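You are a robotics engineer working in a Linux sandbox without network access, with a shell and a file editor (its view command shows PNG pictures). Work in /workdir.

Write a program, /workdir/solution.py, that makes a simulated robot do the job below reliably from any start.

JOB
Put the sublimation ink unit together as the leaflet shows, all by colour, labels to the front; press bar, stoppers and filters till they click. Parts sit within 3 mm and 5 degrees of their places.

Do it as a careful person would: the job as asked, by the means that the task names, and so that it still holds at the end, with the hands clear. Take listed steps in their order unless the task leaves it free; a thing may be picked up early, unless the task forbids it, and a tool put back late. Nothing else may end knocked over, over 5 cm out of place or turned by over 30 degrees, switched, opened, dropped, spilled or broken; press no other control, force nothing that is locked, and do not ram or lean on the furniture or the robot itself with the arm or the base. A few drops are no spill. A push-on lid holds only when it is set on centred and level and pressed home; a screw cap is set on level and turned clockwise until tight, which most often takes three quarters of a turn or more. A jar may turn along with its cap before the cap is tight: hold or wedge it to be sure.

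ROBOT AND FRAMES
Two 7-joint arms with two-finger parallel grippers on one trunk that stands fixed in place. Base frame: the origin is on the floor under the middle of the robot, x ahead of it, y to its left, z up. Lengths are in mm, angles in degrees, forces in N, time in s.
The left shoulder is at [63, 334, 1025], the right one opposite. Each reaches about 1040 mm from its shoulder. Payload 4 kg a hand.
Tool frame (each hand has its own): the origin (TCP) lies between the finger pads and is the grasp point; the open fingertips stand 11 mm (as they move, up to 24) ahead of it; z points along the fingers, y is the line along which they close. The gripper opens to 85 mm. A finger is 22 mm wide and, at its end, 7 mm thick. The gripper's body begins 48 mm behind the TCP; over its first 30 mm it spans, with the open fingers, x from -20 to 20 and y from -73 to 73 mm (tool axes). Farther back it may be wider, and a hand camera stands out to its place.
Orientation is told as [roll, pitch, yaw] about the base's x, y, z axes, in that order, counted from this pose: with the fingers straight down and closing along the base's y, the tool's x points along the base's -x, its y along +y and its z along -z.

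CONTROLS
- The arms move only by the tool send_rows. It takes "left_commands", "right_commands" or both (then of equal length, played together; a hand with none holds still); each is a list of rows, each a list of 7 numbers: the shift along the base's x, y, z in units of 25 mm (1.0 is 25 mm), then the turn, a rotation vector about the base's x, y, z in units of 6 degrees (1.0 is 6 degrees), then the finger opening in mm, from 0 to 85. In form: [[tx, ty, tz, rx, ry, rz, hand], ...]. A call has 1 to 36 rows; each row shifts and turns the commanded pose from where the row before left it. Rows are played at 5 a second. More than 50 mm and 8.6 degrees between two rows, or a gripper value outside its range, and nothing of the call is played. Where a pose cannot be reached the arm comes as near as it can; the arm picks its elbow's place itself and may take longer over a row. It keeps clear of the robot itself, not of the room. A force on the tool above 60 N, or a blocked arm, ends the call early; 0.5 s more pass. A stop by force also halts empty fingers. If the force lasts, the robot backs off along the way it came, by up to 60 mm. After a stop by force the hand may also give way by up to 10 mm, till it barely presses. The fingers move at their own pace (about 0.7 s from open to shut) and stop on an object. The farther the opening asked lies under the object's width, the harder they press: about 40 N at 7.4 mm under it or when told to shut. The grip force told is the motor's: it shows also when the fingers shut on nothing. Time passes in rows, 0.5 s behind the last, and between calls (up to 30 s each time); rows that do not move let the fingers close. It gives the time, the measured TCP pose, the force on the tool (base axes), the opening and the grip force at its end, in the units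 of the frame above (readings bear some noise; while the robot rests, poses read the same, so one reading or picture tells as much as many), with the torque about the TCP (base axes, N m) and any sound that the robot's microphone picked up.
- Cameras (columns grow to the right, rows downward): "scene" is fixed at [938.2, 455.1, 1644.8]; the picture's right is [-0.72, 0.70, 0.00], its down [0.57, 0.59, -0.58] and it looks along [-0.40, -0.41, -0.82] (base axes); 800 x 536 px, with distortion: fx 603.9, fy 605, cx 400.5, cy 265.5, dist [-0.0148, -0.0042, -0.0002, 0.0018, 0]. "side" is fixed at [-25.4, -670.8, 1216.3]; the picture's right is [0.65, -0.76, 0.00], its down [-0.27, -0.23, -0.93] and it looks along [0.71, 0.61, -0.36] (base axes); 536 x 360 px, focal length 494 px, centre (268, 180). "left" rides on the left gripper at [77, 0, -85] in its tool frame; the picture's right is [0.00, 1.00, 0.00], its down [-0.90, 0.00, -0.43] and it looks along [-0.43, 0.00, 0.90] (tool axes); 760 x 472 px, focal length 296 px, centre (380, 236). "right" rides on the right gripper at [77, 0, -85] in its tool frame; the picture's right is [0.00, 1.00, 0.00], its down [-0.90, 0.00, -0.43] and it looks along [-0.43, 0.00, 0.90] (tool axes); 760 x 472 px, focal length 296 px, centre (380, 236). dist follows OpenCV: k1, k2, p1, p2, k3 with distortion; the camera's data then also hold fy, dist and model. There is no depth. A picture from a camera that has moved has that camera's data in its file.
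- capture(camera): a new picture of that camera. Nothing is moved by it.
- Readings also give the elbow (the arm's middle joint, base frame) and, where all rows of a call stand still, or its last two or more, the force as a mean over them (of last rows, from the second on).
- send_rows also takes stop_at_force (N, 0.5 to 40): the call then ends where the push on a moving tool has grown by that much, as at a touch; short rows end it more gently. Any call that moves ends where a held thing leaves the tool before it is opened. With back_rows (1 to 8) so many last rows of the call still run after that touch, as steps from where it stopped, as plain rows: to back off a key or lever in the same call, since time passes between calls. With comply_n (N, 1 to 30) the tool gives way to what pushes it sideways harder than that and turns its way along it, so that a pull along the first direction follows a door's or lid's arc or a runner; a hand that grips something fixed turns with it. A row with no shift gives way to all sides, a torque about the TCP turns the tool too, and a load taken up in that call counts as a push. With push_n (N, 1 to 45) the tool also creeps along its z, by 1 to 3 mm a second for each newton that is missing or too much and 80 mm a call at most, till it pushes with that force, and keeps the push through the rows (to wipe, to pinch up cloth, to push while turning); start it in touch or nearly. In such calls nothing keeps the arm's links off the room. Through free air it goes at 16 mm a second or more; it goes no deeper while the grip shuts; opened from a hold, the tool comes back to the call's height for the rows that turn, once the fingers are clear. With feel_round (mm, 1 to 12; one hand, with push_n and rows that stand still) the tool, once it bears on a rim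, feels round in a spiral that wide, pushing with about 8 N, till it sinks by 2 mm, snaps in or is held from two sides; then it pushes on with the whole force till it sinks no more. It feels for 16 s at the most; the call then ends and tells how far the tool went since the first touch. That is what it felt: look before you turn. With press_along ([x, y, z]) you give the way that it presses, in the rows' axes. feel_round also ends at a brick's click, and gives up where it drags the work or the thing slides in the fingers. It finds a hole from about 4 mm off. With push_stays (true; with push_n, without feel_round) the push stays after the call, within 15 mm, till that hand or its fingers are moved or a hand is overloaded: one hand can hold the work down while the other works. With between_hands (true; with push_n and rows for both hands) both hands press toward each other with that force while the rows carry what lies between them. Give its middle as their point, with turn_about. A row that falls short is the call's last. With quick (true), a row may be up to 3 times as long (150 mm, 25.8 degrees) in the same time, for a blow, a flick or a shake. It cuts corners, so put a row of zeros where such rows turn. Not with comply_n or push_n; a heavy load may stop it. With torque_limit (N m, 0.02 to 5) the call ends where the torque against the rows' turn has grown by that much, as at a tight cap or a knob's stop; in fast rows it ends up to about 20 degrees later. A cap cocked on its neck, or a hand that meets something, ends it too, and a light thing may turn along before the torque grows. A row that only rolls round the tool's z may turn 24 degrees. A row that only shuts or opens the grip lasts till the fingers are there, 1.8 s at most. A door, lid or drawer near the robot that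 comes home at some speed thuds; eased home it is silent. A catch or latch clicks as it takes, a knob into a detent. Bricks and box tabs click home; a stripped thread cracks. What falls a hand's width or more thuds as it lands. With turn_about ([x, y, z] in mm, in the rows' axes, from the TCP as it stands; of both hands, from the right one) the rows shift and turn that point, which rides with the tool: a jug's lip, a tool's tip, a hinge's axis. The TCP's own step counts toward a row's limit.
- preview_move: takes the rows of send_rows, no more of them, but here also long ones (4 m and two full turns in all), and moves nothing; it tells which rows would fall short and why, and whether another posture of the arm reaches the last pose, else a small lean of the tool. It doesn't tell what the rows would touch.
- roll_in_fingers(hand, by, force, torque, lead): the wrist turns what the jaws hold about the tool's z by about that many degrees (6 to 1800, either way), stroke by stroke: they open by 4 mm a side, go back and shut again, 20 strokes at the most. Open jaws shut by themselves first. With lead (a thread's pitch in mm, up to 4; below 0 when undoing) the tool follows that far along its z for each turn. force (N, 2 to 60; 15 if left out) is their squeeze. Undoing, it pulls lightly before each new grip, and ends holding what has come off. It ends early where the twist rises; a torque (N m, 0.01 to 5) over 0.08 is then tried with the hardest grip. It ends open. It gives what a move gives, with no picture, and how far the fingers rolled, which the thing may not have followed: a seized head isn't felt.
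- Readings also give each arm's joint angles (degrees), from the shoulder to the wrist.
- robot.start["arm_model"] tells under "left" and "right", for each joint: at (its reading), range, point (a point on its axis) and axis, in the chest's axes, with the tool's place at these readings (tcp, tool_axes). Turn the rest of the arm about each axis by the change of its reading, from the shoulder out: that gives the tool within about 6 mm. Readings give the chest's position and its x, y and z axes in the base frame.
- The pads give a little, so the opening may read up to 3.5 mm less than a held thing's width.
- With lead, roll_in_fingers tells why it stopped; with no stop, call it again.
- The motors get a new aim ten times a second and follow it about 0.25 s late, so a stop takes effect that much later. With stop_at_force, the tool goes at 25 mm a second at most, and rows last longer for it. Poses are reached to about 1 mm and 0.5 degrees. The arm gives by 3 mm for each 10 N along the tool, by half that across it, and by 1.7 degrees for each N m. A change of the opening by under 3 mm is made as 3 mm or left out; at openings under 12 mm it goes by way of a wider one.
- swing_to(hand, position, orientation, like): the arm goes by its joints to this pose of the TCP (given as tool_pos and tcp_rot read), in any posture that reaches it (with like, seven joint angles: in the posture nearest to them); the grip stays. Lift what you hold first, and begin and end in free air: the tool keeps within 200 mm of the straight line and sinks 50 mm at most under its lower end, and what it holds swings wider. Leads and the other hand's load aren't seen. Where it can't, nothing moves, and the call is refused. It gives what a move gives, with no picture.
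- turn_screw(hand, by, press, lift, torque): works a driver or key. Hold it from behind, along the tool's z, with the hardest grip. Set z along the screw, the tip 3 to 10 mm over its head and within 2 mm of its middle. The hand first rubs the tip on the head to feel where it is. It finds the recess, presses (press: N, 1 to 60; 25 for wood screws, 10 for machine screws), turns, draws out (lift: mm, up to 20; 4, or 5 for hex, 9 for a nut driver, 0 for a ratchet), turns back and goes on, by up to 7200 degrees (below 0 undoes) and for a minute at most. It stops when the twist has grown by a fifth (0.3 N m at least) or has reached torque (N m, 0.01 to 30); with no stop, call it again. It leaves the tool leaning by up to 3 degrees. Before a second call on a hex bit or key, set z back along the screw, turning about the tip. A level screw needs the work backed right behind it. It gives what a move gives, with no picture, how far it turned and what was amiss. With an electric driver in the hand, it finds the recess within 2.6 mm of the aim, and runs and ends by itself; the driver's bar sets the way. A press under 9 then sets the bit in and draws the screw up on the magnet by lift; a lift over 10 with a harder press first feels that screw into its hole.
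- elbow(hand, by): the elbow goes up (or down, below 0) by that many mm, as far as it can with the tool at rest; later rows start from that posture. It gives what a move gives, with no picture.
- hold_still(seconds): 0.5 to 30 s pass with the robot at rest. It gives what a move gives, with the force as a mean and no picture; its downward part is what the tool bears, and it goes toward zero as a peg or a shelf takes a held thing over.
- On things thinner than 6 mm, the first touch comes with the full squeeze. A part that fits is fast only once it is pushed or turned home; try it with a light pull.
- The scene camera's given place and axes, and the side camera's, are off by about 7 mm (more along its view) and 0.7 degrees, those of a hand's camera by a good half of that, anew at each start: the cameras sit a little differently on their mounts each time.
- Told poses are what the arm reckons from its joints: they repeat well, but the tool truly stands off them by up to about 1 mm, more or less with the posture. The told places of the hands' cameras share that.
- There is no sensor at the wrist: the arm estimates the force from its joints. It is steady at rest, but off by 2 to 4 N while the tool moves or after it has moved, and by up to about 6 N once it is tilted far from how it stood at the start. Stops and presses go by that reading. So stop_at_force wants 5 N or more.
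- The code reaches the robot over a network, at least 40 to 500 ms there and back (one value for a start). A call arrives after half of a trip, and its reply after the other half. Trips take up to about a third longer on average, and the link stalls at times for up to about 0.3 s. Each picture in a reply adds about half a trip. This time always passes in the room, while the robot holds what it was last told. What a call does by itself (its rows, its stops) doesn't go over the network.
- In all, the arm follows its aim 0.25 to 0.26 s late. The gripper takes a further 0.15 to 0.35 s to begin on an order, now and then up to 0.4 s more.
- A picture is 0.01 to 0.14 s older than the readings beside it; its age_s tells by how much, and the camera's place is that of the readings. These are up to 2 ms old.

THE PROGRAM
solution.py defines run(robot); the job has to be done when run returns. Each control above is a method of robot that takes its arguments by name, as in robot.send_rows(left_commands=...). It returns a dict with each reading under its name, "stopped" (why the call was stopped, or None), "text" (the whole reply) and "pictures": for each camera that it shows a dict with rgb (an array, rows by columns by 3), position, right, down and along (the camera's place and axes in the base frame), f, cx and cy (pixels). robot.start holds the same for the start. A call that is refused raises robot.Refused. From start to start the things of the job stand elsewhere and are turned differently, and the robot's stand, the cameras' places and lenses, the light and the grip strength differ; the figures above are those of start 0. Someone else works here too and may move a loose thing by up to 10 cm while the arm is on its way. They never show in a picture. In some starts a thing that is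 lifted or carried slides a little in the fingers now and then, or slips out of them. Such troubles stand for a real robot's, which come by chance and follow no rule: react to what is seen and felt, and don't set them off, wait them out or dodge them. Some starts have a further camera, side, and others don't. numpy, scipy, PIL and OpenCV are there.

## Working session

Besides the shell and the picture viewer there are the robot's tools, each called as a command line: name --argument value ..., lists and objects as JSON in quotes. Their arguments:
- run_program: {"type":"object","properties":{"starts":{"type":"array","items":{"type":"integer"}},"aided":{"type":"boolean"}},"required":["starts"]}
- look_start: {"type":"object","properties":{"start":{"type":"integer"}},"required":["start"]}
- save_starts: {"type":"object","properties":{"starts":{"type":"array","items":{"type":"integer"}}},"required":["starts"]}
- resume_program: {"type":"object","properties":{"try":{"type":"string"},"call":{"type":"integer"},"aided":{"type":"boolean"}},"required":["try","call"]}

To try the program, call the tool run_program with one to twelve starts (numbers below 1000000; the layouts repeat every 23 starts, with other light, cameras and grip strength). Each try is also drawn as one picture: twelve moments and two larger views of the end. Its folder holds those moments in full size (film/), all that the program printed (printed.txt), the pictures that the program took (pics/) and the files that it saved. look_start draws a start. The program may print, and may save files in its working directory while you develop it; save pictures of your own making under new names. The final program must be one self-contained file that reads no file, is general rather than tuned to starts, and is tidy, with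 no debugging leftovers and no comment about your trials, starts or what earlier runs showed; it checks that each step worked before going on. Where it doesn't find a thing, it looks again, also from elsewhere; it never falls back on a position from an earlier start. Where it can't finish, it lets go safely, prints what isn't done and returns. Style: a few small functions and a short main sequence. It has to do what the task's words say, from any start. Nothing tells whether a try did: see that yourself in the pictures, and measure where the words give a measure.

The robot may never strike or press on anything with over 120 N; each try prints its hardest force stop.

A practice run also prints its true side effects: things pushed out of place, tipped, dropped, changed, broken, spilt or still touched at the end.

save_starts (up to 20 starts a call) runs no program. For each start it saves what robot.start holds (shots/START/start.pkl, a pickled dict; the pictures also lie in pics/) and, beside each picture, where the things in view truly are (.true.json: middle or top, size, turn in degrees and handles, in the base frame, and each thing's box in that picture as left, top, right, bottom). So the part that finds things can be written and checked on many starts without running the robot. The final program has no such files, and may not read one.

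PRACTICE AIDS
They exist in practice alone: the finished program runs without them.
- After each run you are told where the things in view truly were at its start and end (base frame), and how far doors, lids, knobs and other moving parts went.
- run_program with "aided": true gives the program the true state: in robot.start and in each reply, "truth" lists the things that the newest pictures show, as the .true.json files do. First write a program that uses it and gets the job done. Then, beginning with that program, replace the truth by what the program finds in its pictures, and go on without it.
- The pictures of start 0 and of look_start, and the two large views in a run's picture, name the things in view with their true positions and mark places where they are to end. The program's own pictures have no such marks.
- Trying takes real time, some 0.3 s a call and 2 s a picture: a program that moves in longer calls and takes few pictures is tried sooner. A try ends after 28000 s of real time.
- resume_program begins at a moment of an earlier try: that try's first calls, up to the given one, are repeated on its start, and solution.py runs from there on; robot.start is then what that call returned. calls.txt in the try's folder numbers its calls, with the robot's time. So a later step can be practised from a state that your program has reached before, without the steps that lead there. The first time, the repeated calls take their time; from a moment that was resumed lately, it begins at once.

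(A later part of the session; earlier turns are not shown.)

```bash
cd /workdir && cat v/o1 2>/dev/null; wc -l src/*.py; cat mk.sh; cat src/g_job.py
```

```text
  207 src/a_geom.py
  200 src/b_fit.py
  185 src/c_find.py
   90 src/d_bench.py
   77 src/d_grip.py
  143 src/e_hand.py
  247 src/f_move.py
  395 src/g_job.py
 1544 total
cat src/[a-y]_*.py harness.py $1 > solution.py
# ---------------------------------------------------------------- looking about

HIGH_EYES = [(x, y, 1190) for x, y in ((540, 300), (720, 300), (720, 100), (540, 100), (540, -280), (720, -280), (720, -80), (540, -80))]
LOW_EYES = [(x, y, 1000) for x, y in ((540, -170), (700, -150), (700, 0), (540, -20), (540, 130), (710, 150), (710, 300), (540, 280))]
SURE = {"holder": .25, "block": .25, "tank": .2, "bar": .25, "stopper": .2, "filter": .2}  # the least rating to believe


def vantage(bench, hand, eye, focus):
    """The tool pose that brings the camera nearest to eye with ease, and its cost. The back of the table is looked at aslant."""
    shifts, slant = spots([0, -40, -80], [0, -40, 40, -80, 80], [0, 30, 60, 100, 150]), max(focus - 820, 0) / 5
    eye = eye - X * (eye[2] - TABLE) * np.tan(np.radians(slant))
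    poses = np.array([hand.facing(eye + shift, np.clip((eye[0] + shift[0] - focus) / 8, 0, 15) - slant) for shift in shifts])
    costs = awkwardness(bench, hand, poses, hand_balls(85)) * 2 + np.linalg.norm(shifts, axis=1) / 30
    return poses[costs.argmin()], costs.min()


def look_round(bench, eyes, hands, focus=600):
    """Views from these places, all by the one of the hands that suits them best; focus is the x of interest."""
    hands = [hand for hand in hands if not hand.load] or [hand for hand in bench.hands if not hand.load]
    stops = {hand: [vantage(bench, hand, eye, focus) for eye in eyes] for hand in hands}
    hand = min(hands, key=lambda hand: sum(min(cost, 50) for _, cost in stops[hand]) - hand.outward * (eyes[:, 1].mean() - 40) / 50)
    views = []
    for index, (pose, cost) in enumerate(stops[hand]):
        hand.opening = 40.0 if index % 2 and not hand.mount.any() else 85.0
        if cost < 20:
            with contextlib.suppress(NoWay):
                travel(bench, hand, pose)
                views.append(hand.look())
    return views


def look_at(bench, name, pose):
    """Views of a thing from close by and from different sides."""
    centre = middle(SHAPES[name[0]], pose)
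    eyes = [(20, -115, 190), (-100, 0, 190), (20, 115, 190)] if name[0] in PLUGS else [(-45, -55, 260), (25, 0, 260), (-45, 55, 260)]
    return look_round(bench, RANDOM.normal(centre + eyes, [8, 8, 0]), bench.hands, centre[0])


def survey(bench, troubles):
    """Look over the whole table; note where the things that are still loose seem to be."""
    (left, right), jitter = bench.hands, 25 * bool(troubles)
    high = [look_round(bench, RANDOM.normal(eyes, [jitter, jitter, 0]), [hand]) for eyes, hand in ((HIGH_EYES[:4], left), (HIGH_EYES[4:], right))]
    fresh = not left.mount.any()
    for hand, views in zip(bench.hands, high * fresh):
        views.append(hand.first_view)
        hand.mount[:] = camera_mount(views)
    views = [view for views in high for view in views[:4]]
    loose = [name for name in [HOLDER, BLOCK, BAR, *TANKS, *itertools.product(PLUGS[::-1], COLOURS)]
             if name not in bench.done + [hand.name() for hand in bench.hands]]
    bench.things = {name: pose for name, pose in bench.things.items() if name not in loose[1:]}
    spot(bench, [name for name in loose if name[0] not in PLUGS], views)
    if HOLDER not in bench.things:
        raise Trouble("the holder was not found")
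    for own in high * fresh:
        adjust(own, [(SHAPES[name[0]], pose) for name, pose in bench.things.items() if name != BAR])
    bench.chart(views)
    for eyes, hand in ((LOW_EYES[:4], right), (LOW_EYES[4:], left)):
        views += look_round(bench, RANDOM.normal(eyes, [jitter, jitter, 0]), [hand])
    spot(bench, [name for name in loose if name[0] in PLUGS], views)
    bench.chart(views[:8])


def spot(bench, names, views):
    for name in names:
        found = find(name, views, bench.others(name, *bench.done * (name == HOLDER)))
        bench.leads[name] = [pose for _, pose in found[:4]]
        if found and found[0][0] > SURE[name[0]] * .6:
            bench.place(name, found[0][1])
        report('spot', name, found)  #D


def around(name, pose, reach):
    cell = 1 if name[0] in PLUGS else CELL
    return np.mgrid[-reach:reach:cell, -reach:reach:cell].transpose(1, 2, 0) + pose[:2, 3].round()


def haunts(bench, name, troubles):
    """Where to look for a thing, as (pose at the level it would rest on, reach): where it was or seemed to be,
    and for a plug that may have fallen, the tops of the block and the unit, and at last the back of the table."""
    leads = [bench.things[name]] if name in bench.things else []
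    leads += [lead for lead in bench.leads.pop(name, []) if all(distance(lead, other) > 60 for other in leads)]
    places = [(frame([*lead[:2, 3], TABLE]), 130 if name[0] in PLUGS else 230) for lead in leads[:3]]
    if name[0] in PLUGS and name in bench.handled:
        places += [(bench.things[base] @ frame(point), reach) for base, point, reach in LEDGES if base in bench.things]
        places += [(frame([950, y, TABLE]), 130) for y in np.arange(bench.wall - 120, -250, -210) if troubles > 1]
    return places


def inspect(bench, name, troubles=0):
    """Make sure of a thing's pose from close by. After several troubles, the likeliest pose has to do."""
    best, pose = 0, None
    for place, reach in haunts(bench, name, troubles):
        views, level = look_at(bench, name, place), place[2, 3] - TABLE
        found = find(name, views, bench.others(name), around(name, place, reach), level) if views else []
        report('inspect', name, found)  #D
        share = found[0][0] / (.28 if level else SURE[name[0]]) if found else 0
        if share > best:
            best, pose = share, found[0][1]
        if best > 1:
            break
    if best < (.75 if troubles > 2 else 1):
        raise Trouble(f"the {title(name)} was not found")
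    bench.place(name, pose)


def sighting(bench, name, pose, view):
    """The thing's pose as found in one view, or None if it is not about at this pose.
    The holder is found together with the parts that are mounted on it."""
    spin, parts = 0 if name[0] in PLUGS and pose[2, 2] > .9 else 2, bench.done * (name == HOLDER)
    shape = np.vstack([SHAPES[name[0]]] + [SHAPES[part[0]] + [0, *mounting(part)[:3, 3], 0, 0, 0] for part in parts])
    found, score = locate(shape, pose, view, (2, 2, 1.2, 0, 0, spin), bench.others(name, *parts) + bench.loads())
    report('sighting', name, [(score, found)], pose)  #D
    return found if score > (.25 if name == ("stopper", "black") else .35) else None


def confirm(bench, hand, name, view):
    """A thing's pose as this hand sees it; it has to be about where it was. The arm's own error
    shows as a change of height, which counts for this hand only."""
    pose = sighting(bench, name, bench.things[name], view)
    if pose is None:
        raise Trouble(f"the {title(name)} is not where it was")
    bench.place(name, raised(pose, bench.things[name][2, 3] - pose[2, 3]))
    return pose


def in_place(bench, name, views):
    """Whether one of the views shows the part in its place."""
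    seat = bench.seat(name)
    poses = (sighting(bench, name, seat, view) for view in views)
    return any(pose is not None and distance(pose, seat) < 4.5 for pose in poses)


def check_hold(bench, hand, view):
    """Measure how the load sits in the fingers; tells whether it was seen there. A plug is too small to tell its distance."""
    name, hold = hand.load
    sigma = (1.8, 1, .7, .5, 2, .5) if name[0] in PLUGS else (2.5, 1, 2.5, .5, 3, .5)
    pose, score = locate(SHAPES[name[0]], hand.pose @ hold, view, sigma, bench.others(name), hand.pose @ frame(turn=Y * -38))
    report('hold', name, [(score, pose)], hand.pose @ hold)  #D
    seen = score > (.25 if name[0] in PLUGS else .4)
    hand.load = name, inverse(hand.pose) @ pose if seen else hold
    return seen


# ---------------------------------------------------------------- taking and putting

ENTRY = {"tank": RIM - FLOOR, "bar": 9, "stopper": STEM, "filter": STEM}  # how far each part goes in


def title(name):
    return " ".join(filter(None, name[::-1]))


def take(bench, name, plan):
    hand, spin = plan.hand, inverse(bench.things[name]) @ plan.pick
    hand.opening = float(plan.width + plan.slack)
    travel(bench, hand, raised(plan.pick @ plan.grip, HOVER))
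    pick = confirm(bench, hand, name, hand.look()) @ spin
    tool = pick @ plan.grip
    hand.move(raised(tool, 30))
    for _ in range(2):
        if hand.pose[2, 3] > tool[2, 3] + 2.5:
            hand.move(tool, stop_at_force=8)
    if hand.pose[2, 3] > tool[2, 3] + 3.5:
        raise Trouble("the fingers met something")
    hold = inverse(plan.grip)
    hold[[0, 2], 3] = (inverse(hand.pose) @ pick)[[0, 2], 3]
    hand.grip(plan.width - 9)
    if not -3.5 < hand.gap - plan.width < 2:
        raise Trouble("the fingers did not close on it")
    hand.load = name, hold
    bench.handled.append(name)
    hand.move(raised(hand.aim, HOVER))


def line_up(bench, hand, base, target, entry):
    """Bring the load over a target that goes with the thing base, looking at both on the way down.
    Returns the tool pose that sets it there."""
    within = inverse(bench.things[base]) @ target
    travel(bench, hand, raised(target @ inverse(hand.load[1]), entry + (66 if hand.name() in TANKS else 35)))
    seen = False
    for height in (entry + 8, entry + 3):
        view = hand.look()
        seen |= check_hold(bench, hand, view)
        if not seen:
            raise Trouble("it has shifted in the fingers")
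        tool = confirm(bench, hand, base, view) @ within @ inverse(hand.load[1])
        hand.move(raised(tool, height))
    return tool


def sink(hand, tool, slack):
    """Lower the load till it is in; where it may have landed on a rim, feel round for the hole."""
    clicks, free = hand.clicks, hand.force[2]
    for _ in range(2):
        if hand.pose[2, 3] > tool[2, 3] + (slack if hand.force[2] < free + 3 else 7):
            hand.move(raised(tool, -1), step=10, stop_at_force=8)
            log('   sunk to %.1f' % (hand.pose[2, 3] - tool[2, 3]), hand.force)  #D
    if hand.pose[2, 3] < tool[2, 3] + slack or hand.clicks > clicks:
        return
    found = hand.play([hand.aim] * 2, push_n=12, feel_round=5, press_along=[0, 0, -1])
    log('   felt to %.1f' % (hand.pose[2, 3] - tool[2, 3]), (hand.pose - tool)[:2, 3], found, hand.reply.get('heard'))  #D
    high = hand.pose[2, 3] > tool[2, 3] + slack + (6 if "sank" in (found or "") else 1.2)
    hand.settle()
    if high and hand.clicks == clicks:
        raise Trouble("it did not go in")


def press(hand, force, give):
    """Press straight down, a little harder each time, till it clicks. Gives up at that force, or
    when the tool has sunk by more than give. Returns the greatest force."""
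    start, clicks, most = hand.pose, hand.clicks, 0
    for _ in range(20):
        hand.play([raised(hand.aim, -2.5)] * 2)
        most, (*drift, rise) = max(most, hand.force[2]), (hand.pose - start)[:3, 3]
        log('   press z %.1f aim %.1f' % (rise, (hand.aim - start)[2, 3]), hand.force, hand.reply.get('heard'), 'drift %.1f' % np.hypot(*drift))  #D
        if hand.clicks > clicks or most > force or rise < -give:
            break
        if np.hypot(*drift) > 4:
            raise Trouble("it tips over")
    hand.move(hand.pose)
    return most


def let_go(hand, slack):
    hand.move(hand.pose)
    hand.load = None
    hand.grip(max(hand.gap + slack, 13))
    hand.move(raised(hand.aim, HOVER))


def push_home(bench, name):
    """Press on a part from above with the shut fingertips; tells whether it clicked."""
    hand, tool = plan_push(bench, name)
    hand.opening, clicks = 0.0, hand.clicks
    travel(bench, hand, raised(tool, 30))
    hand.move(raised(tool, -8), step=5, stop_at_force=8)
    log('   push', hand.side, 'tilt %.0f touch %.1f' % (np.degrees(np.arccos(-tool[2, 2])), hand.pose[2, 3] - tool[2, 3]))  #D
    if hand.clicks == clicks and hand.reply["stopped"]:
        press(hand, 45, 6)
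    hand.move(raised(hand.aim, 30))
    return hand.clicks > clicks


def put(bench, hand, target):
    """Bring the load to its place and press it home."""
    kind, _ = name = hand.name()
    early = target[2, 3] - bench.seat(name)[2, 3]
    tool = line_up(bench, hand, HOLDER, target, ENTRY[kind] - early)
    clicks = hand.clicks
    sink(hand, tool, 2.3 if kind in PLUGS else 4)
    if kind != "tank" and hand.clicks == clicks:
        if press(hand, 35, 2.5 + np.clip(hand.pose[2, 3] - tool[2, 3], 1, 4)) < 6 and hand.clicks == clicks:
            raise Trouble("it met nothing")
    let_go(hand, 5)
    bench.things[name] = bench.seat(name)
    clicked = kind != "tank" and hand.clicks > clicks
    if not (clicked or in_place(bench, name, [hand.look()]) or in_place(bench, name, look_at(bench, name, bench.seat(name)))):
        raise Trouble("it is not in its place")
    bench.done.append(name)
    if kind != "tank" and not clicked:
        bench.unclicked.append(name)


def stand_in_block(bench, hand, target):
    name, within = hand.name(), inverse(bench.things[BLOCK]) @ raised(target, -DROP)
    sink(hand, line_up(bench, hand, BLOCK, bench.things[BLOCK] @ within, STEM), DROP + 1)
    let_go(hand, 12)
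    bench.things[name] = bench.things[BLOCK] @ within


def set_down(bench, hand, target):
    """Lower the load by feel till it rests on the table, and let go."""
    name, tool = hand.name(), target @ inverse(hand.load[1])
    tool = raised(tool, TABLE - lowest(tool[None], hand.bulk())[0])
    travel(bench, hand, raised(tool, 35))
    hand.move(raised(tool, -6), step=3, stop_at_force=6)
    let_go(hand, 12)
    bench.things[name] = target


def sweep(bench, name):
    """Push a part out of a corner, and find it again."""
    hand, tool, way = plan_sweep(bench, name)
    log(title(name), 'sweep', hand.side, way, 'tilt %.0f' % np.degrees(np.arccos(-tool[2, 2])))  #D
    hand.opening = 0.0
    travel(bench, hand, raised(tool, HOVER))
    if not hand.move(tool, step=5, stop_at_force=7):
        hand.move(nudged(tool, way), step=3, stop_at_force=7)
    hand.move(raised(hand.aim, HOVER))
    inspect(bench, name)


def shift(bench, name, troubles, final):
    """One move of a part: to its place, or to a spot on the way there."""
    plan = plan_move(bench, name, troubles, final)
    if plan is None:
        sweep(bench, name)
        return
    log(title(name), 'plan', plan.hand.side, 'cost %.1f' % plan.cost, plan.width, plan.slack, 'lean %.0f tilt %.0f>%.0f' % tuple(np.degrees(np.arccos(np.clip(-(p @ plan.grip)[2, 2], -1, 1))) for p in (np.eye(4), plan.pick, plan.target)), 'final' if plan.final else plan.target[:3, 3], 't %.0f' % max(h.reply['clock'] for h in bench.hands))  #D
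    take(bench, name, plan)
    if plan.final:
        put(bench, plan.hand, plan.target)
    elif name[0] in PLUGS and plan.target[2, 2] > .9:
        stand_in_block(bench, plan.hand, plan.target)
    else:
        set_down(bench, plan.hand, plan.target)


def empty_hands(bench):
    for hand in bench.hands:
        if hand.load:
            set_down(bench, hand, plan_drop(bench, hand))


def back_off(bench, name):
    """Rise out of trouble. What was in hand may now lie under it."""
    for hand in bench.hands:
        if not hand.parked:
            bench.leads.setdefault(name, []).append(hand.pose)
            with contextlib.suppress(Trouble):
                hand.settle()
                hand.grip(hand.opening if hand.load else hand.gap + 6)
            hand.move(overhead(bench, hand, hand.aim, hand.bulk(), None))


def install(bench, name, final, troubles):
    """Bring a part to its place, or if not final, only to an open spot."""
    if troubles:
        back_off(bench, name)
        if troubles % 2 == 0 or bench.loads():
            survey(bench, troubles)
    empty_hands(bench)
    inspect(bench, name, troubles)
    for _ in range(5):
        shift(bench, name, troubles, final)
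        if name in bench.done or not final:
            return
    raise Trouble("it could not be turned the right way")


def make_click(bench, name, troubles):
    if troubles:
        back_off(bench, name)
    if not push_home(bench, name):
        raise Trouble("it did not click")
    bench.unclicked.remove(name)


def persist(step, bench, *arguments, tries=3):
    """Try a step till it goes without trouble; tells whether it did."""
    for troubles in range(tries):
        try:
            step(bench, *arguments, troubles)
            return True
        except (Trouble, bench.hands[0].robot.Refused) as trouble:
            print(f"{title(arguments[0]) if arguments else step.__name__}: {trouble}")
            log('TROUBLE', title(arguments[0]) if arguments else '', trouble)  #D
    return False


def assemble(bench):
    for name in ORDER[5:]:
        if name in bench.things and hemmed_in(bench, name):
            persist(install, bench, name, False)
    for name in ORDER:
        if not persist(install, bench, name, True, tries=8):
            return
        if name in bench.unclicked:
            persist(make_click, bench, name)
    persist(review, bench, tries=2)


def review(bench, troubles):
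    """Look the finished unit over; only the parts that are seen in their places count as done."""
    views = look_at(bench, HOLDER, bench.things[HOLDER])
    bench.done = [name for name in bench.done if in_place(bench, name, views)]


def withdraw(bench, troubles):
    """Set down what is still in hand and move both hands clear."""
    empty_hands(bench)
    for hand in bench.hands:
        park(bench, hand)


def run(robot):
    bench = Bench([Hand(robot, side) for side in ("left", "right")])
    dev_start(bench)  #D
    if persist(survey, bench):
        assemble(bench)
    persist(withdraw, bench)
    missing = [name for name in ORDER if name not in bench.done or name in bench.unclicked]
    print("Not done: " + ", ".join(map(title, missing)) if missing else "The unit is assembled.")
```

```bash
cd /workdir && cat src/e_hand.py src/f_move.py
```

```text
# ---------------------------------------------------------------- one arm

FINGERS_DOWN = np.diag([-1., 1, -1])


class Trouble(Exception):
    """A step did not go as planned."""


class NoWay(Trouble):
    """The arm cannot get there."""


def turns(axis, angles):
    return Rotation.from_rotvec(np.outer(angles, axis), degrees=True)


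class Hand:
    def __init__(self, robot, side):
        self.robot, self.side, self.outward = robot, side, 1 if side == "left" else -1
        model = robot.start["arm_model"][side]
        self.points = np.array(model["point"]) + robot.start["chest position"]
        self.axes, self.zero, self.limits = (np.array(model[key]) for key in ("axis", "at", "range"))
        self.read(robot.start)
        self.first, self.aim, self.opening, self.mount = self.pose, self.pose, 85.0, np.zeros(6)
        self.first_view = View(robot.start["pictures"][side], self.pose, self.gap, self.mount)
        self.lens = inverse(self.pose) @ self.first_view.told
        self.load, self.parked, self.clicks = None, False, 0
        tools, (base, shoulder, _, elbow, _, wrist, _) = self.links(np.vstack([np.zeros(7), np.eye(7)]))
        self.upright, self.signs = tools[0], np.sign([turn_between(tools[0], tool).sum() for tool in tools[1:]])
        self.shoulder = np.r_[base[0, :2], shoulder[0, 2]]
        self.upper, self.fore, self.hand = np.diff([shoulder[0, 2], elbow[0, 2], wrist[0, 2], tools[0, 2, 3]])
        self.nook = self.facing([340, 325 * self.outward, 1330])
        self.nook_arm = self.arm(self.postures(self.nook[None])[0])[1][:, 0]

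    def links(self, track):
        """For each row of joint angles: the tool's pose and the places of the seven joints."""
        link, places = np.tile(np.eye(4), (len(track), 1, 1)), []
        for point, axis, angles in zip(self.points, self.axes, (track - self.zero).T):
            places.append(link[:, :3, :3] @ point + link[:, :3, 3])
            link[:, :3, :3] = link[:, :3, :3] @ turns(axis, angles).as_matrix()
            link[:, :3, 3] = places[-1] - link[:, :3, :3] @ point
        return link @ self.first, places

    def arm(self, track):
        """For each row of joint angles: the tool's pose, and points along the arm from the elbow to the tool."""
        tools, places = self.links(track)
        return tools, np.r_[np.linspace(places[3], places[5], 5), np.linspace(places[5], tools[:, :3, 3], 5)[1:]]

    def postures(self, poses):
        """For each tool pose: the joint angles with the elbow up, and a cost that is nil in
        comfortable reach and infinite out of reach."""
        x, y, z = (poses[:, :3, 3] - self.hand * poses[:, :3, 2] - self.shoulder).T
        out = np.hypot(x, y)
        span = np.hypot(out, z)
        bend = np.arccos(np.clip((span ** 2 - self.upper ** 2 - self.fore ** 2) / (2 * self.upper * self.fore), -1, 1))
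        lean = np.arctan2(out, z) - np.arctan2(self.fore * np.sin(bend), self.upper + self.fore * np.cos(bend))
        heading, lean, bend = np.degrees([np.arctan2(y, x), lean, bend])
        rest = (turns(Z, heading) * turns(Y, lean + bend)).inv().as_matrix() @ poses[:, :3, :3] @ self.upright[:3, :3].T
        spin, nod, roll = Rotation.from_matrix(rest).as_euler("ZYZ", degrees=True).T
        flip = 180 * (abs(spin) > 90)
        joints = np.c_[heading, lean, 0 * lean, bend, spin + flip, np.where(flip, -nod, nod), roll + flip]
        joints = (joints * self.signs + 180) % 360 - 180
        return joints, self.strain(joints)

    def strain(self, joints):
        margins = np.minimum(joints - self.limits[:, 0], self.limits[:, 1] - joints) - [5, 3, 5, 14, 5, 4, 5]
        return np.where(margins.min(-1) > 0, (np.maximum(20 - margins, 0) ** 2).sum(-1) / 250, np.inf)

    def read(self, reply):
        self.pose = frame(reply[self.side + "_tool_pos"])
        self.pose[:3, :3] = Rotation.from_euler("xyz", reply[self.side + "_tcp_rot"], degrees=True).as_matrix() @ FINGERS_DOWN
        self.gap, self.joints = reply[self.side + "_finger_gap"], np.array(reply[self.side + "_joint angles"])
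        self.force, self.reply = np.array(reply[self.side + "_contact_force"]), reply

    def look(self):
        return dev_look(self)  #D
        return View(self.robot.capture(camera=self.side)["pictures"][self.side], self.pose, self.gap, self.mount)

    def name(self):
        return self.load and self.load[0]

    def bulk(self):
        """Balls that fill the hand and what it holds."""
        return load_balls(self.load[0][0], self.load[1], round(self.gap)) if self.load else hand_balls(round(self.opening))

    def done(self, reply, aim, feeling=False):
        self.read(reply)
        self.aim = self.pose if reply["stopped"] else aim
        self.clicks += any(sound in (reply.get("heard") or "") for sound in ("snap", "click"))
        state(self)  #D
        if self.load and self.gap < self.opening + 2:
            self.load = None
            raise Trouble("it slipped out of the fingers")
        if reply["stopped"] and not feeling:
            raise Trouble(reply["stopped"])
        return reply["stopped"]

    def play(self, poses, **options):
        """Command these poses, one a row. With options it goes by feel, and tells whether it stopped."""
        rows = [[*(end - start)[:3, 3] / 25, *turn_between(start, end) / 6, self.opening]
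                for start, end in itertools.pairwise([self.aim, *poses])]
        reply = self.robot.send_rows(**{self.side + "_commands": np.array(rows).tolist()}, **options)
        return self.done(reply, poses[-1], bool(options))

    def move(self, pose, step=25, **options):
        shift, turn = (pose - self.aim)[:3, 3], turn_between(self.aim, pose)
        count = int(max(np.linalg.norm(shift) / step, np.linalg.norm(turn) / 7)) + 1
        stopped = self.play([nudged(self.aim, shift * share, turn * share) for share in np.arange(1, count + 1) / count], **options)
        if distance(self.pose, self.aim) > 12:
            raise Trouble("the arm fell short")
        return stopped

    def grip(self, opening):
        self.opening = float(np.clip(opening, 0, 85))
        self.play([self.aim] * 2)

    def reach(self, pose, joints):
        angles = Rotation.from_matrix(pose[:3, :3] @ FINGERS_DOWN).as_euler("xyz", degrees=True)
        self.done(self.robot.swing_to(hand=self.side, position=pose[:3, 3].tolist(), orientation=angles.tolist(), like=joints.tolist()), pose)

    def settle(self):
        """Make the pose at which the tool stands the commanded one, whatever that was."""
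        with contextlib.suppress(self.robot.Refused):
            self.reach(self.pose, self.joints)

    def swing(self, joints):
        """Go to these joint angles, row by row if the robot refuses to swing there."""
        *track, pose = self.links(np.linspace(self.joints, joints, 7)[1:])[0]
        try:
            self.reach(pose, joints)
        except self.robot.Refused as e:
            log('   REFUSED', e, self.joints, joints)  #D
            for stop in (*track, pose):
                self.move(stop)

    def facing(self, eye, tilt=0.0):
        """The tool pose that sets the camera at eye, looking down, tilted by that much toward the robot."""
        camera = frame(eye, Y * tilt)
        camera[:3, :3] = camera[:3, :3] @ np.c_[-Y, -X, -Z]
        return camera @ inverse(self.lens)


# ---------------------------------------------------------------- getting about

HEADROOM = TABLE + 150  # the height over which hand and load travel


def leeway(bench, hand, track, spheres, name):
    """For each row of joint angles: the gaps to known things, to clutter and to the table."""
    tools, arm = hand.arm(track)
    known, clutter = bench.room(tools, spheres, name)
    other = bench.hands[hand is bench.hands[0]].nook_arm
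    known = np.min([known, bench.from_wall(arm[:5]).min(0) - 55, np.linalg.norm(arm[:, :, None] - other, axis=3).min((0, 2)) - 170], 0)
    return np.c_[known, np.minimum(clutter, bench.from_clutter(arm[:5]).min(0) - 55), lowest(tools, spheres) - TABLE]


def awkwardness(bench, hand, tools, spheres, name=None):
    """The cost of each tool pose by reach and room; infinite where the hand cannot be."""
    joints, cost = hand.postures(tools)
    cost[(lowest(tools, spheres) < TABLE - .7) | (lowest(tools, spheres[spheres[:, 2] < -40]) < TABLE + 5)] = np.inf
    chosen = np.flatnonzero(np.isfinite(cost))
    if len(chosen):
        known, clutter, _ = leeway(bench, hand, joints[chosen], spheres, name).T
        cost[chosen] += np.where(known > -1, 8 / np.maximum(known, .3), np.inf) + np.maximum(15 - clutter, 0) ** 2 / 25
    return cost


def overhead(bench, hand, pose, spheres, name):
    """The pose raised straight up into free air, as far as reach and room allow."""
    need = max(HEADROOM - lowest(pose[None], spheres)[0], 0)
    poses = np.array([raised(pose, rise) for rise in np.arange(0, need + 10, 10)])
    gaps = bench.from_wall(placed(poses, spheres)) - spheres[:, 3]
    fine = np.isfinite(hand.postures(poses)[1]) & (gaps.min(1) >= min(gaps[0].min(), 10))
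    return poses[np.cumprod(fine[1:]).sum()]


def levelled(pose, load):
    """The tool pose turned so that a tank in the hand stands upright."""
    if not load or load[0][0] != "tank":
        return pose
    up = (pose @ load[1])[:3, 2]
    axis = np.cross(up, Z)
    return nudged(pose, turn=axis / (np.linalg.norm(axis) + 1e-9) * np.degrees(np.arccos(np.clip(up[2], -1, 1))))


def route(bench, hand, first, last, spheres, load, rounds=1):
    """Joint angles to swing through from first to last: straight, or else by a detour. None if there is no way."""
    name = load and load[0]
    upright = name in TANKS and (hand.links(np.array([first, last]))[0] @ load[1])[:, 2, 2].min() > .95
    wanted = np.minimum(leeway(bench, hand, np.array([first, last]), spheres, name).min(0) - 3, [20, 20, 110])
    for spread in np.tile(np.linspace(0, 40, 200), rounds):
        corners_ = [first, last]
        if spread:
            via = (first + last) / 2 + spread * RANDOM.normal([0, -.3, 0, 0, 0, 0, 0], [.5, .25, 0, .5, .7, .7, 1])
            tool = levelled(hand.links(via[None])[0][0], load)
            via = hand.postures(tool[None])[0][0] if upright else via
            if hand.strain(via) > 2 or tool[2, 3] > 1400:
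                continue
            corners_.insert(1, via)
        stops = np.vstack([first] + [np.linspace(start, end, int(max(abs(end - start) / ([45] * 6 + [130]))) + 2)[1:]
                                     for start, end in itertools.pairwise(corners_)])
        track = np.vstack([np.linspace(start, end, 9) for start, end in itertools.pairwise(stops)])
        if upright and (hand.links(track)[0] @ load[1])[:, 2, 2].min() < .93:
            continue
        if (leeway(bench, hand, track, spheres, name) >= wanted).all():
            if spread: log('   detour %.0f' % spread)  #D
            return stops[1:]
    return None


def travel(bench, hand, goal):
    """Bring the hand to a pose by way of free air, after the other hand has made room."""
    for other in bench.hands:
        if other is not hand and not other.parked:
            park(bench, other)
    go(bench, hand, goal)


def go(bench, hand, goal):
    spheres, hand.parked = hand.bulk(), False
    hand.move(overhead(bench, hand, hand.aim, spheres, hand.name()))
    over = overhead(bench, hand, goal, spheres, hand.name())
    stops = route(bench, hand, hand.joints, hand.postures(over[None])[0][0], spheres, hand.load, rounds=6)
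    if stops is None:
        raise NoWay("there is no free way")
    for joints in stops:
        hand.swing(joints)
    hand.move(goal)


def park(bench, hand):
    poses = np.array([levelled(nudged(hand.nook, Z * rise, Z * yaw), hand.load) for rise in (0, -50, -100) for yaw in (0, 45, -45, 90, -90, 180)])
    go(bench, hand, poses[(hand.postures(poses)[1] + np.arange(len(poses)) / 5).argmin()])
    hand.parked = True


# ---------------------------------------------------------------- planning a move

SLACKS = {12: 0, 6: 1.5}  # how much wider than a thing the fingers may open to take it, and at what cost
HOVER, DROP = 50, 2.5  # how high the hand waits over a thing, and how far a plug may drop into the block
SWEEP = 55  # how far the fingertips go to push a thing out of a corner
EASY, REGRIP = 9, 3  # the cost up to which a move is made at once, and that of setting a thing down on the way
Plan = collections.namedtuple("Plan", "cost hand grip width slack pick target final")


def alike(kind, pose):
    """The frames in which a thing of this kind lies just as it does in this one."""
    spins = range(0, 360, 10) if kind in PLUGS else (0, 180) if kind == "bar" else (0,)
    return np.array([pose @ frame(turn=Z * spin) for spin in spins])


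def stances(bench, hand, name, poses, ways, slack):
    """For each grip (rows) and each pose of the thing (columns): the cost of the hand being there."""
    costs = np.full((len(ways), len(poses)), np.inf)
    tools = poses @ np.array([grip for grip, _, _ in ways])[:, None]
    for width in {width for _, width, _ in ways}:
        chosen = (abs(tools[..., 2, 1]) < .2) & (tools[..., 2, 2] < .1) & np.array([[other == width] for _, other, _ in ways])
        costs[chosen] = 0
        for rise in (0, HOVER):
            if chosen.any():
                here = awkwardness(bench, hand, raised(tools[chosen], rise), hand_balls(width + slack), name)
                costs[chosen] = np.maximum(costs[chosen], here)
                chosen &= np.isfinite(costs)
    return costs + 6 * abs(tools[..., 2, 1])


def seats(bench, name):
    """Poses at which to let go of a part in its place, and their costs: a tank may slide down the last bit."""
    if name[0] == "tank":
        return np.array([raised(bench.seat(name), rise) for rise in (0, 6, 12, 18)]), np.array([0, .7, 1.5, 3])
    return alike(name[0], bench.seat(name)), 0


def clearings(bench, name, rest):
    """Poses in which a thing that rests like this can be set down for a while: turned all ways at the most open spots of the table."""
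    poses, centred = [], nudged(rest, [*-middle(SHAPES[name[0]], rest)[:2], 0])
    cells = np.dstack([GRID, np.full(GRID.shape[:2], TABLE)])
    space = np.min([bench.from_things(name), bench.from_clutter(cells), bench.from_wall(cells) - 60, GRID[..., 0] - bench.front], 0)
    merit = np.minimum(space, 130 if name == BAR else 70) - np.linalg.norm(GRID - [580, 130], axis=2) / 12 - np.maximum(GRID[..., 0] - 660, 0)
    for _ in range(3):
        spot = GRID.reshape(-1, 2)[merit.argmax()]
        merit[np.linalg.norm(GRID - spot, axis=2) < 100] -= 100
        poses += [frame([*spot, 0], Z * yaw) @ centred for yaw in range(0, 360, 24)]
    return poses


def stopovers(bench, name):
    """Where a part can wait to be taken another way: on the table, or a plug upright in a free hole of the block."""
    kind, now = name[0], bench.things[name]
    turn, height, _ = RESTS[kind][0]
    poses = [] if kind in PLUGS and now[2, 2] > .9 else clearings(bench, name, frame(Z * (TABLE + height), turn))
    if kind not in PLUGS and now[2, 2] < .9:
        poses += clearings(bench, name, now)
    if kind in PLUGS and BLOCK in bench.things:
        poses += [raised(hole, DROP) for hole in holes(kind, bench.things[BLOCK])
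                  if all(distance(hole, pose) > 15 for pose in bench.things.values())]
    return np.array([alike(kind, pose) for pose in poses])


def options(bench, name, targets, places, final):
    """Plans for the cheapest ways to take a thing and to put it at one of the targets, grip by grip."""
    ways, starts, plans = grips(name[0]), alike(name[0], bench.things[name]), []
    for (hand, costs), (slack, extra) in itertools.product(zip(bench.hands, places), SLACKS.items()):
        for (grip, width, cost), pick, place in zip(ways, stances(bench, hand, name, starts, ways, slack), costs):
            plans += [Plan(cost + extra + pick[i] + place[j], hand, grip, width, slack, starts[i], targets[j], final)
                      for i, j in itertools.product(pick.argsort()[:2], place.argsort()[:2])]
    return [plan for plan in plans if np.isfinite(plan.cost)]


def hemmed_in(bench, name):
    """Whether a plug will be hard to get at once the parts before it are in their places."""
    later, ways = bench.ahead(name), grips(name[0])
    return min(stances(later, hand, name, alike(name[0], later.things[name]), ways, max(SLACKS)).min() for hand in bench.hands) > 6


def plan_move(bench, name, whim, final=True):
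    """The best way to bring a part to its place, or else to a spot from which that is easier. None if there is no way."""
    kind, ways, later = name[0], grips(name[0]), bench.ahead(name)
    targets, extra = seats(later, name)
    places = [stances(later, hand, name, targets, ways, 1) + extra for hand in bench.hands]
    plans = options(bench, name, targets, places, True) if final else []
    rests = stopovers(bench, name)
    if min([plan.cost for plan in plans], default=np.inf) > EASY and len(rests):
        stays = np.array([stances(bench, hand, name, np.concatenate(rests), ways, max(SLACKS)) for hand in bench.hands])
        visits = stays.reshape(*stays.shape[:2], *rests.shape[:2]).min(3)
        taking = visits + np.array([cost for _, _, cost in ways])[:, None]
        onward = (taking + np.min(places, 2)[..., None]).min((0, 1))
        onward = np.minimum(onward, (taking + (visits / 2 + onward + REGRIP).min(2)[..., None]).min((0, 1))).clip(0, 40)
        plans += options(bench, name, np.concatenate(rests), stays / 2 + onward.repeat(rests.shape[1]) + REGRIP, False)
    for plan in sorted(plans, key=lambda plan: plan.cost + RANDOM.uniform(0, whim))[:25]:
        load = name, inverse(plan.grip)
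        spheres = load_balls(kind, load[1], plan.width)
        ends = [overhead(bench, plan.hand, raised(end @ plan.grip, HOVER), spheres, name) for end in (plan.pick, plan.target)]
        if route(bench, plan.hand, *plan.hand.postures(np.array(ends))[0], spheres, load) is not None:
            return plan
    return None


def plan_sweep(bench, name, count=3000):
    """A hand, its pose behind a thing that cannot be taken, and the way to push it into the open with the shut fingertips."""
    pose, body, spheres = bench.things[name], balls(SHAPES[name[0]]), hand_balls(0)
    centre, ways = middle(SHAPES[name[0]], pose), turns(Z, RANDOM.uniform(0, 360, count)).apply(X)
    behind = ((centre - apply(pose, body[:, :3])) @ ways.T + body[:, 3:]).max(0) + RANDOM.uniform(10, 22, count)
    leans = Rotation.from_euler("ZYZ", RANDOM.uniform(0, [360, 50, 360], (count, 3)), degrees=True).as_matrix()
    tools = np.array([pinch(centre - way * back, -lean[:, 2], lean[:, 1], 0) for way, back, lean in zip(ways, behind, leans)])
    heights = RANDOM.uniform(2, min(13, 2 * body[:, 3].max() - 4), count)
    tools[:, 2, 3] += lowest(pose[None], body) + heights - lowest(tools, spheres)

    def pushed(poses, share):
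        return np.array([nudged(start, way * share) for start, way in zip(poses, ways * SWEEP)])

    gaps = [np.minimum(*bench.room(pushed([pose] * count, share), body, name)) for share in (.2, .5, 1)]
    costs = np.where(np.min(gaps, 0) > -3, 80 / np.maximum(gaps[-1], 1), np.inf) + heights / 4
    costs = np.tile(costs + np.maximum(bench.front + 60 - centre[0] - ways[:, 0] * SWEEP, 0), (2, 1))
    for hand, cost in zip(bench.hands, costs):
        for poses, moving in ((tools, None), (raised(tools, HOVER), None), (pushed(tools, .5), name), (pushed(tools, 1), name)):
            cost[np.isfinite(cost)] += awkwardness(bench, hand, poses[np.isfinite(cost)], spheres, moving) / 2
    which, index = cheapest(costs, "there is no way to take it")
    return bench.hands[which], tools[index], ways[index] * SWEEP


def cheapest(costs, trouble):
    if not np.isfinite(costs.min()):
        raise Trouble(trouble)
    return np.unravel_index(costs.argmin(), costs.shape)


def plan_drop(bench, hand):
    """Where on the table the load can be left as it sits in the hand."""
    name, hold = hand.load
    targets = np.array([pose for rest in clearings(bench, name, bench.things[name]) for pose in alike(name[0], rest)])
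    costs = stances(bench, hand, name, raised(targets, 4), [(inverse(hold), round(hand.gap), 0)], 1)[0]
    return targets[cheapest(costs, "there is no place to set it down")]


def plan_push(bench, name):
    """A free hand and its pose for pushing down on a part with the shut fingertips."""
    top, tools = apply(bench.things[name], Z * height_of(SHAPES[name[0]])), []
    leans = np.array(list(itertools.product((0, 12, 24, 36), range(0, 360, 15), (-1, 1))))
    for lean, yaw, side in leans:
        ahead, closing, across = apply(frame(turn=Z * yaw) @ frame(turn=Y * lean), [-Z, Y * side, X])
        tools.append(pinch(top - across * 8 * bool(lean), ahead, closing, 0))
    tools = np.array(tools)
    costs = np.array([np.maximum(*(awkwardness(bench, hand, raised(tools, rise), hand_balls(0), name) for rise in (-3, 30)))
                      + leans[:, 0] / 8 + abs(hand.postures(tools)[0] - hand.joints).max(1) / 150 for hand in bench.hands])
    which, index = cheapest(costs, "it cannot be pressed")
    return bench.hands[which], tools[index]
```

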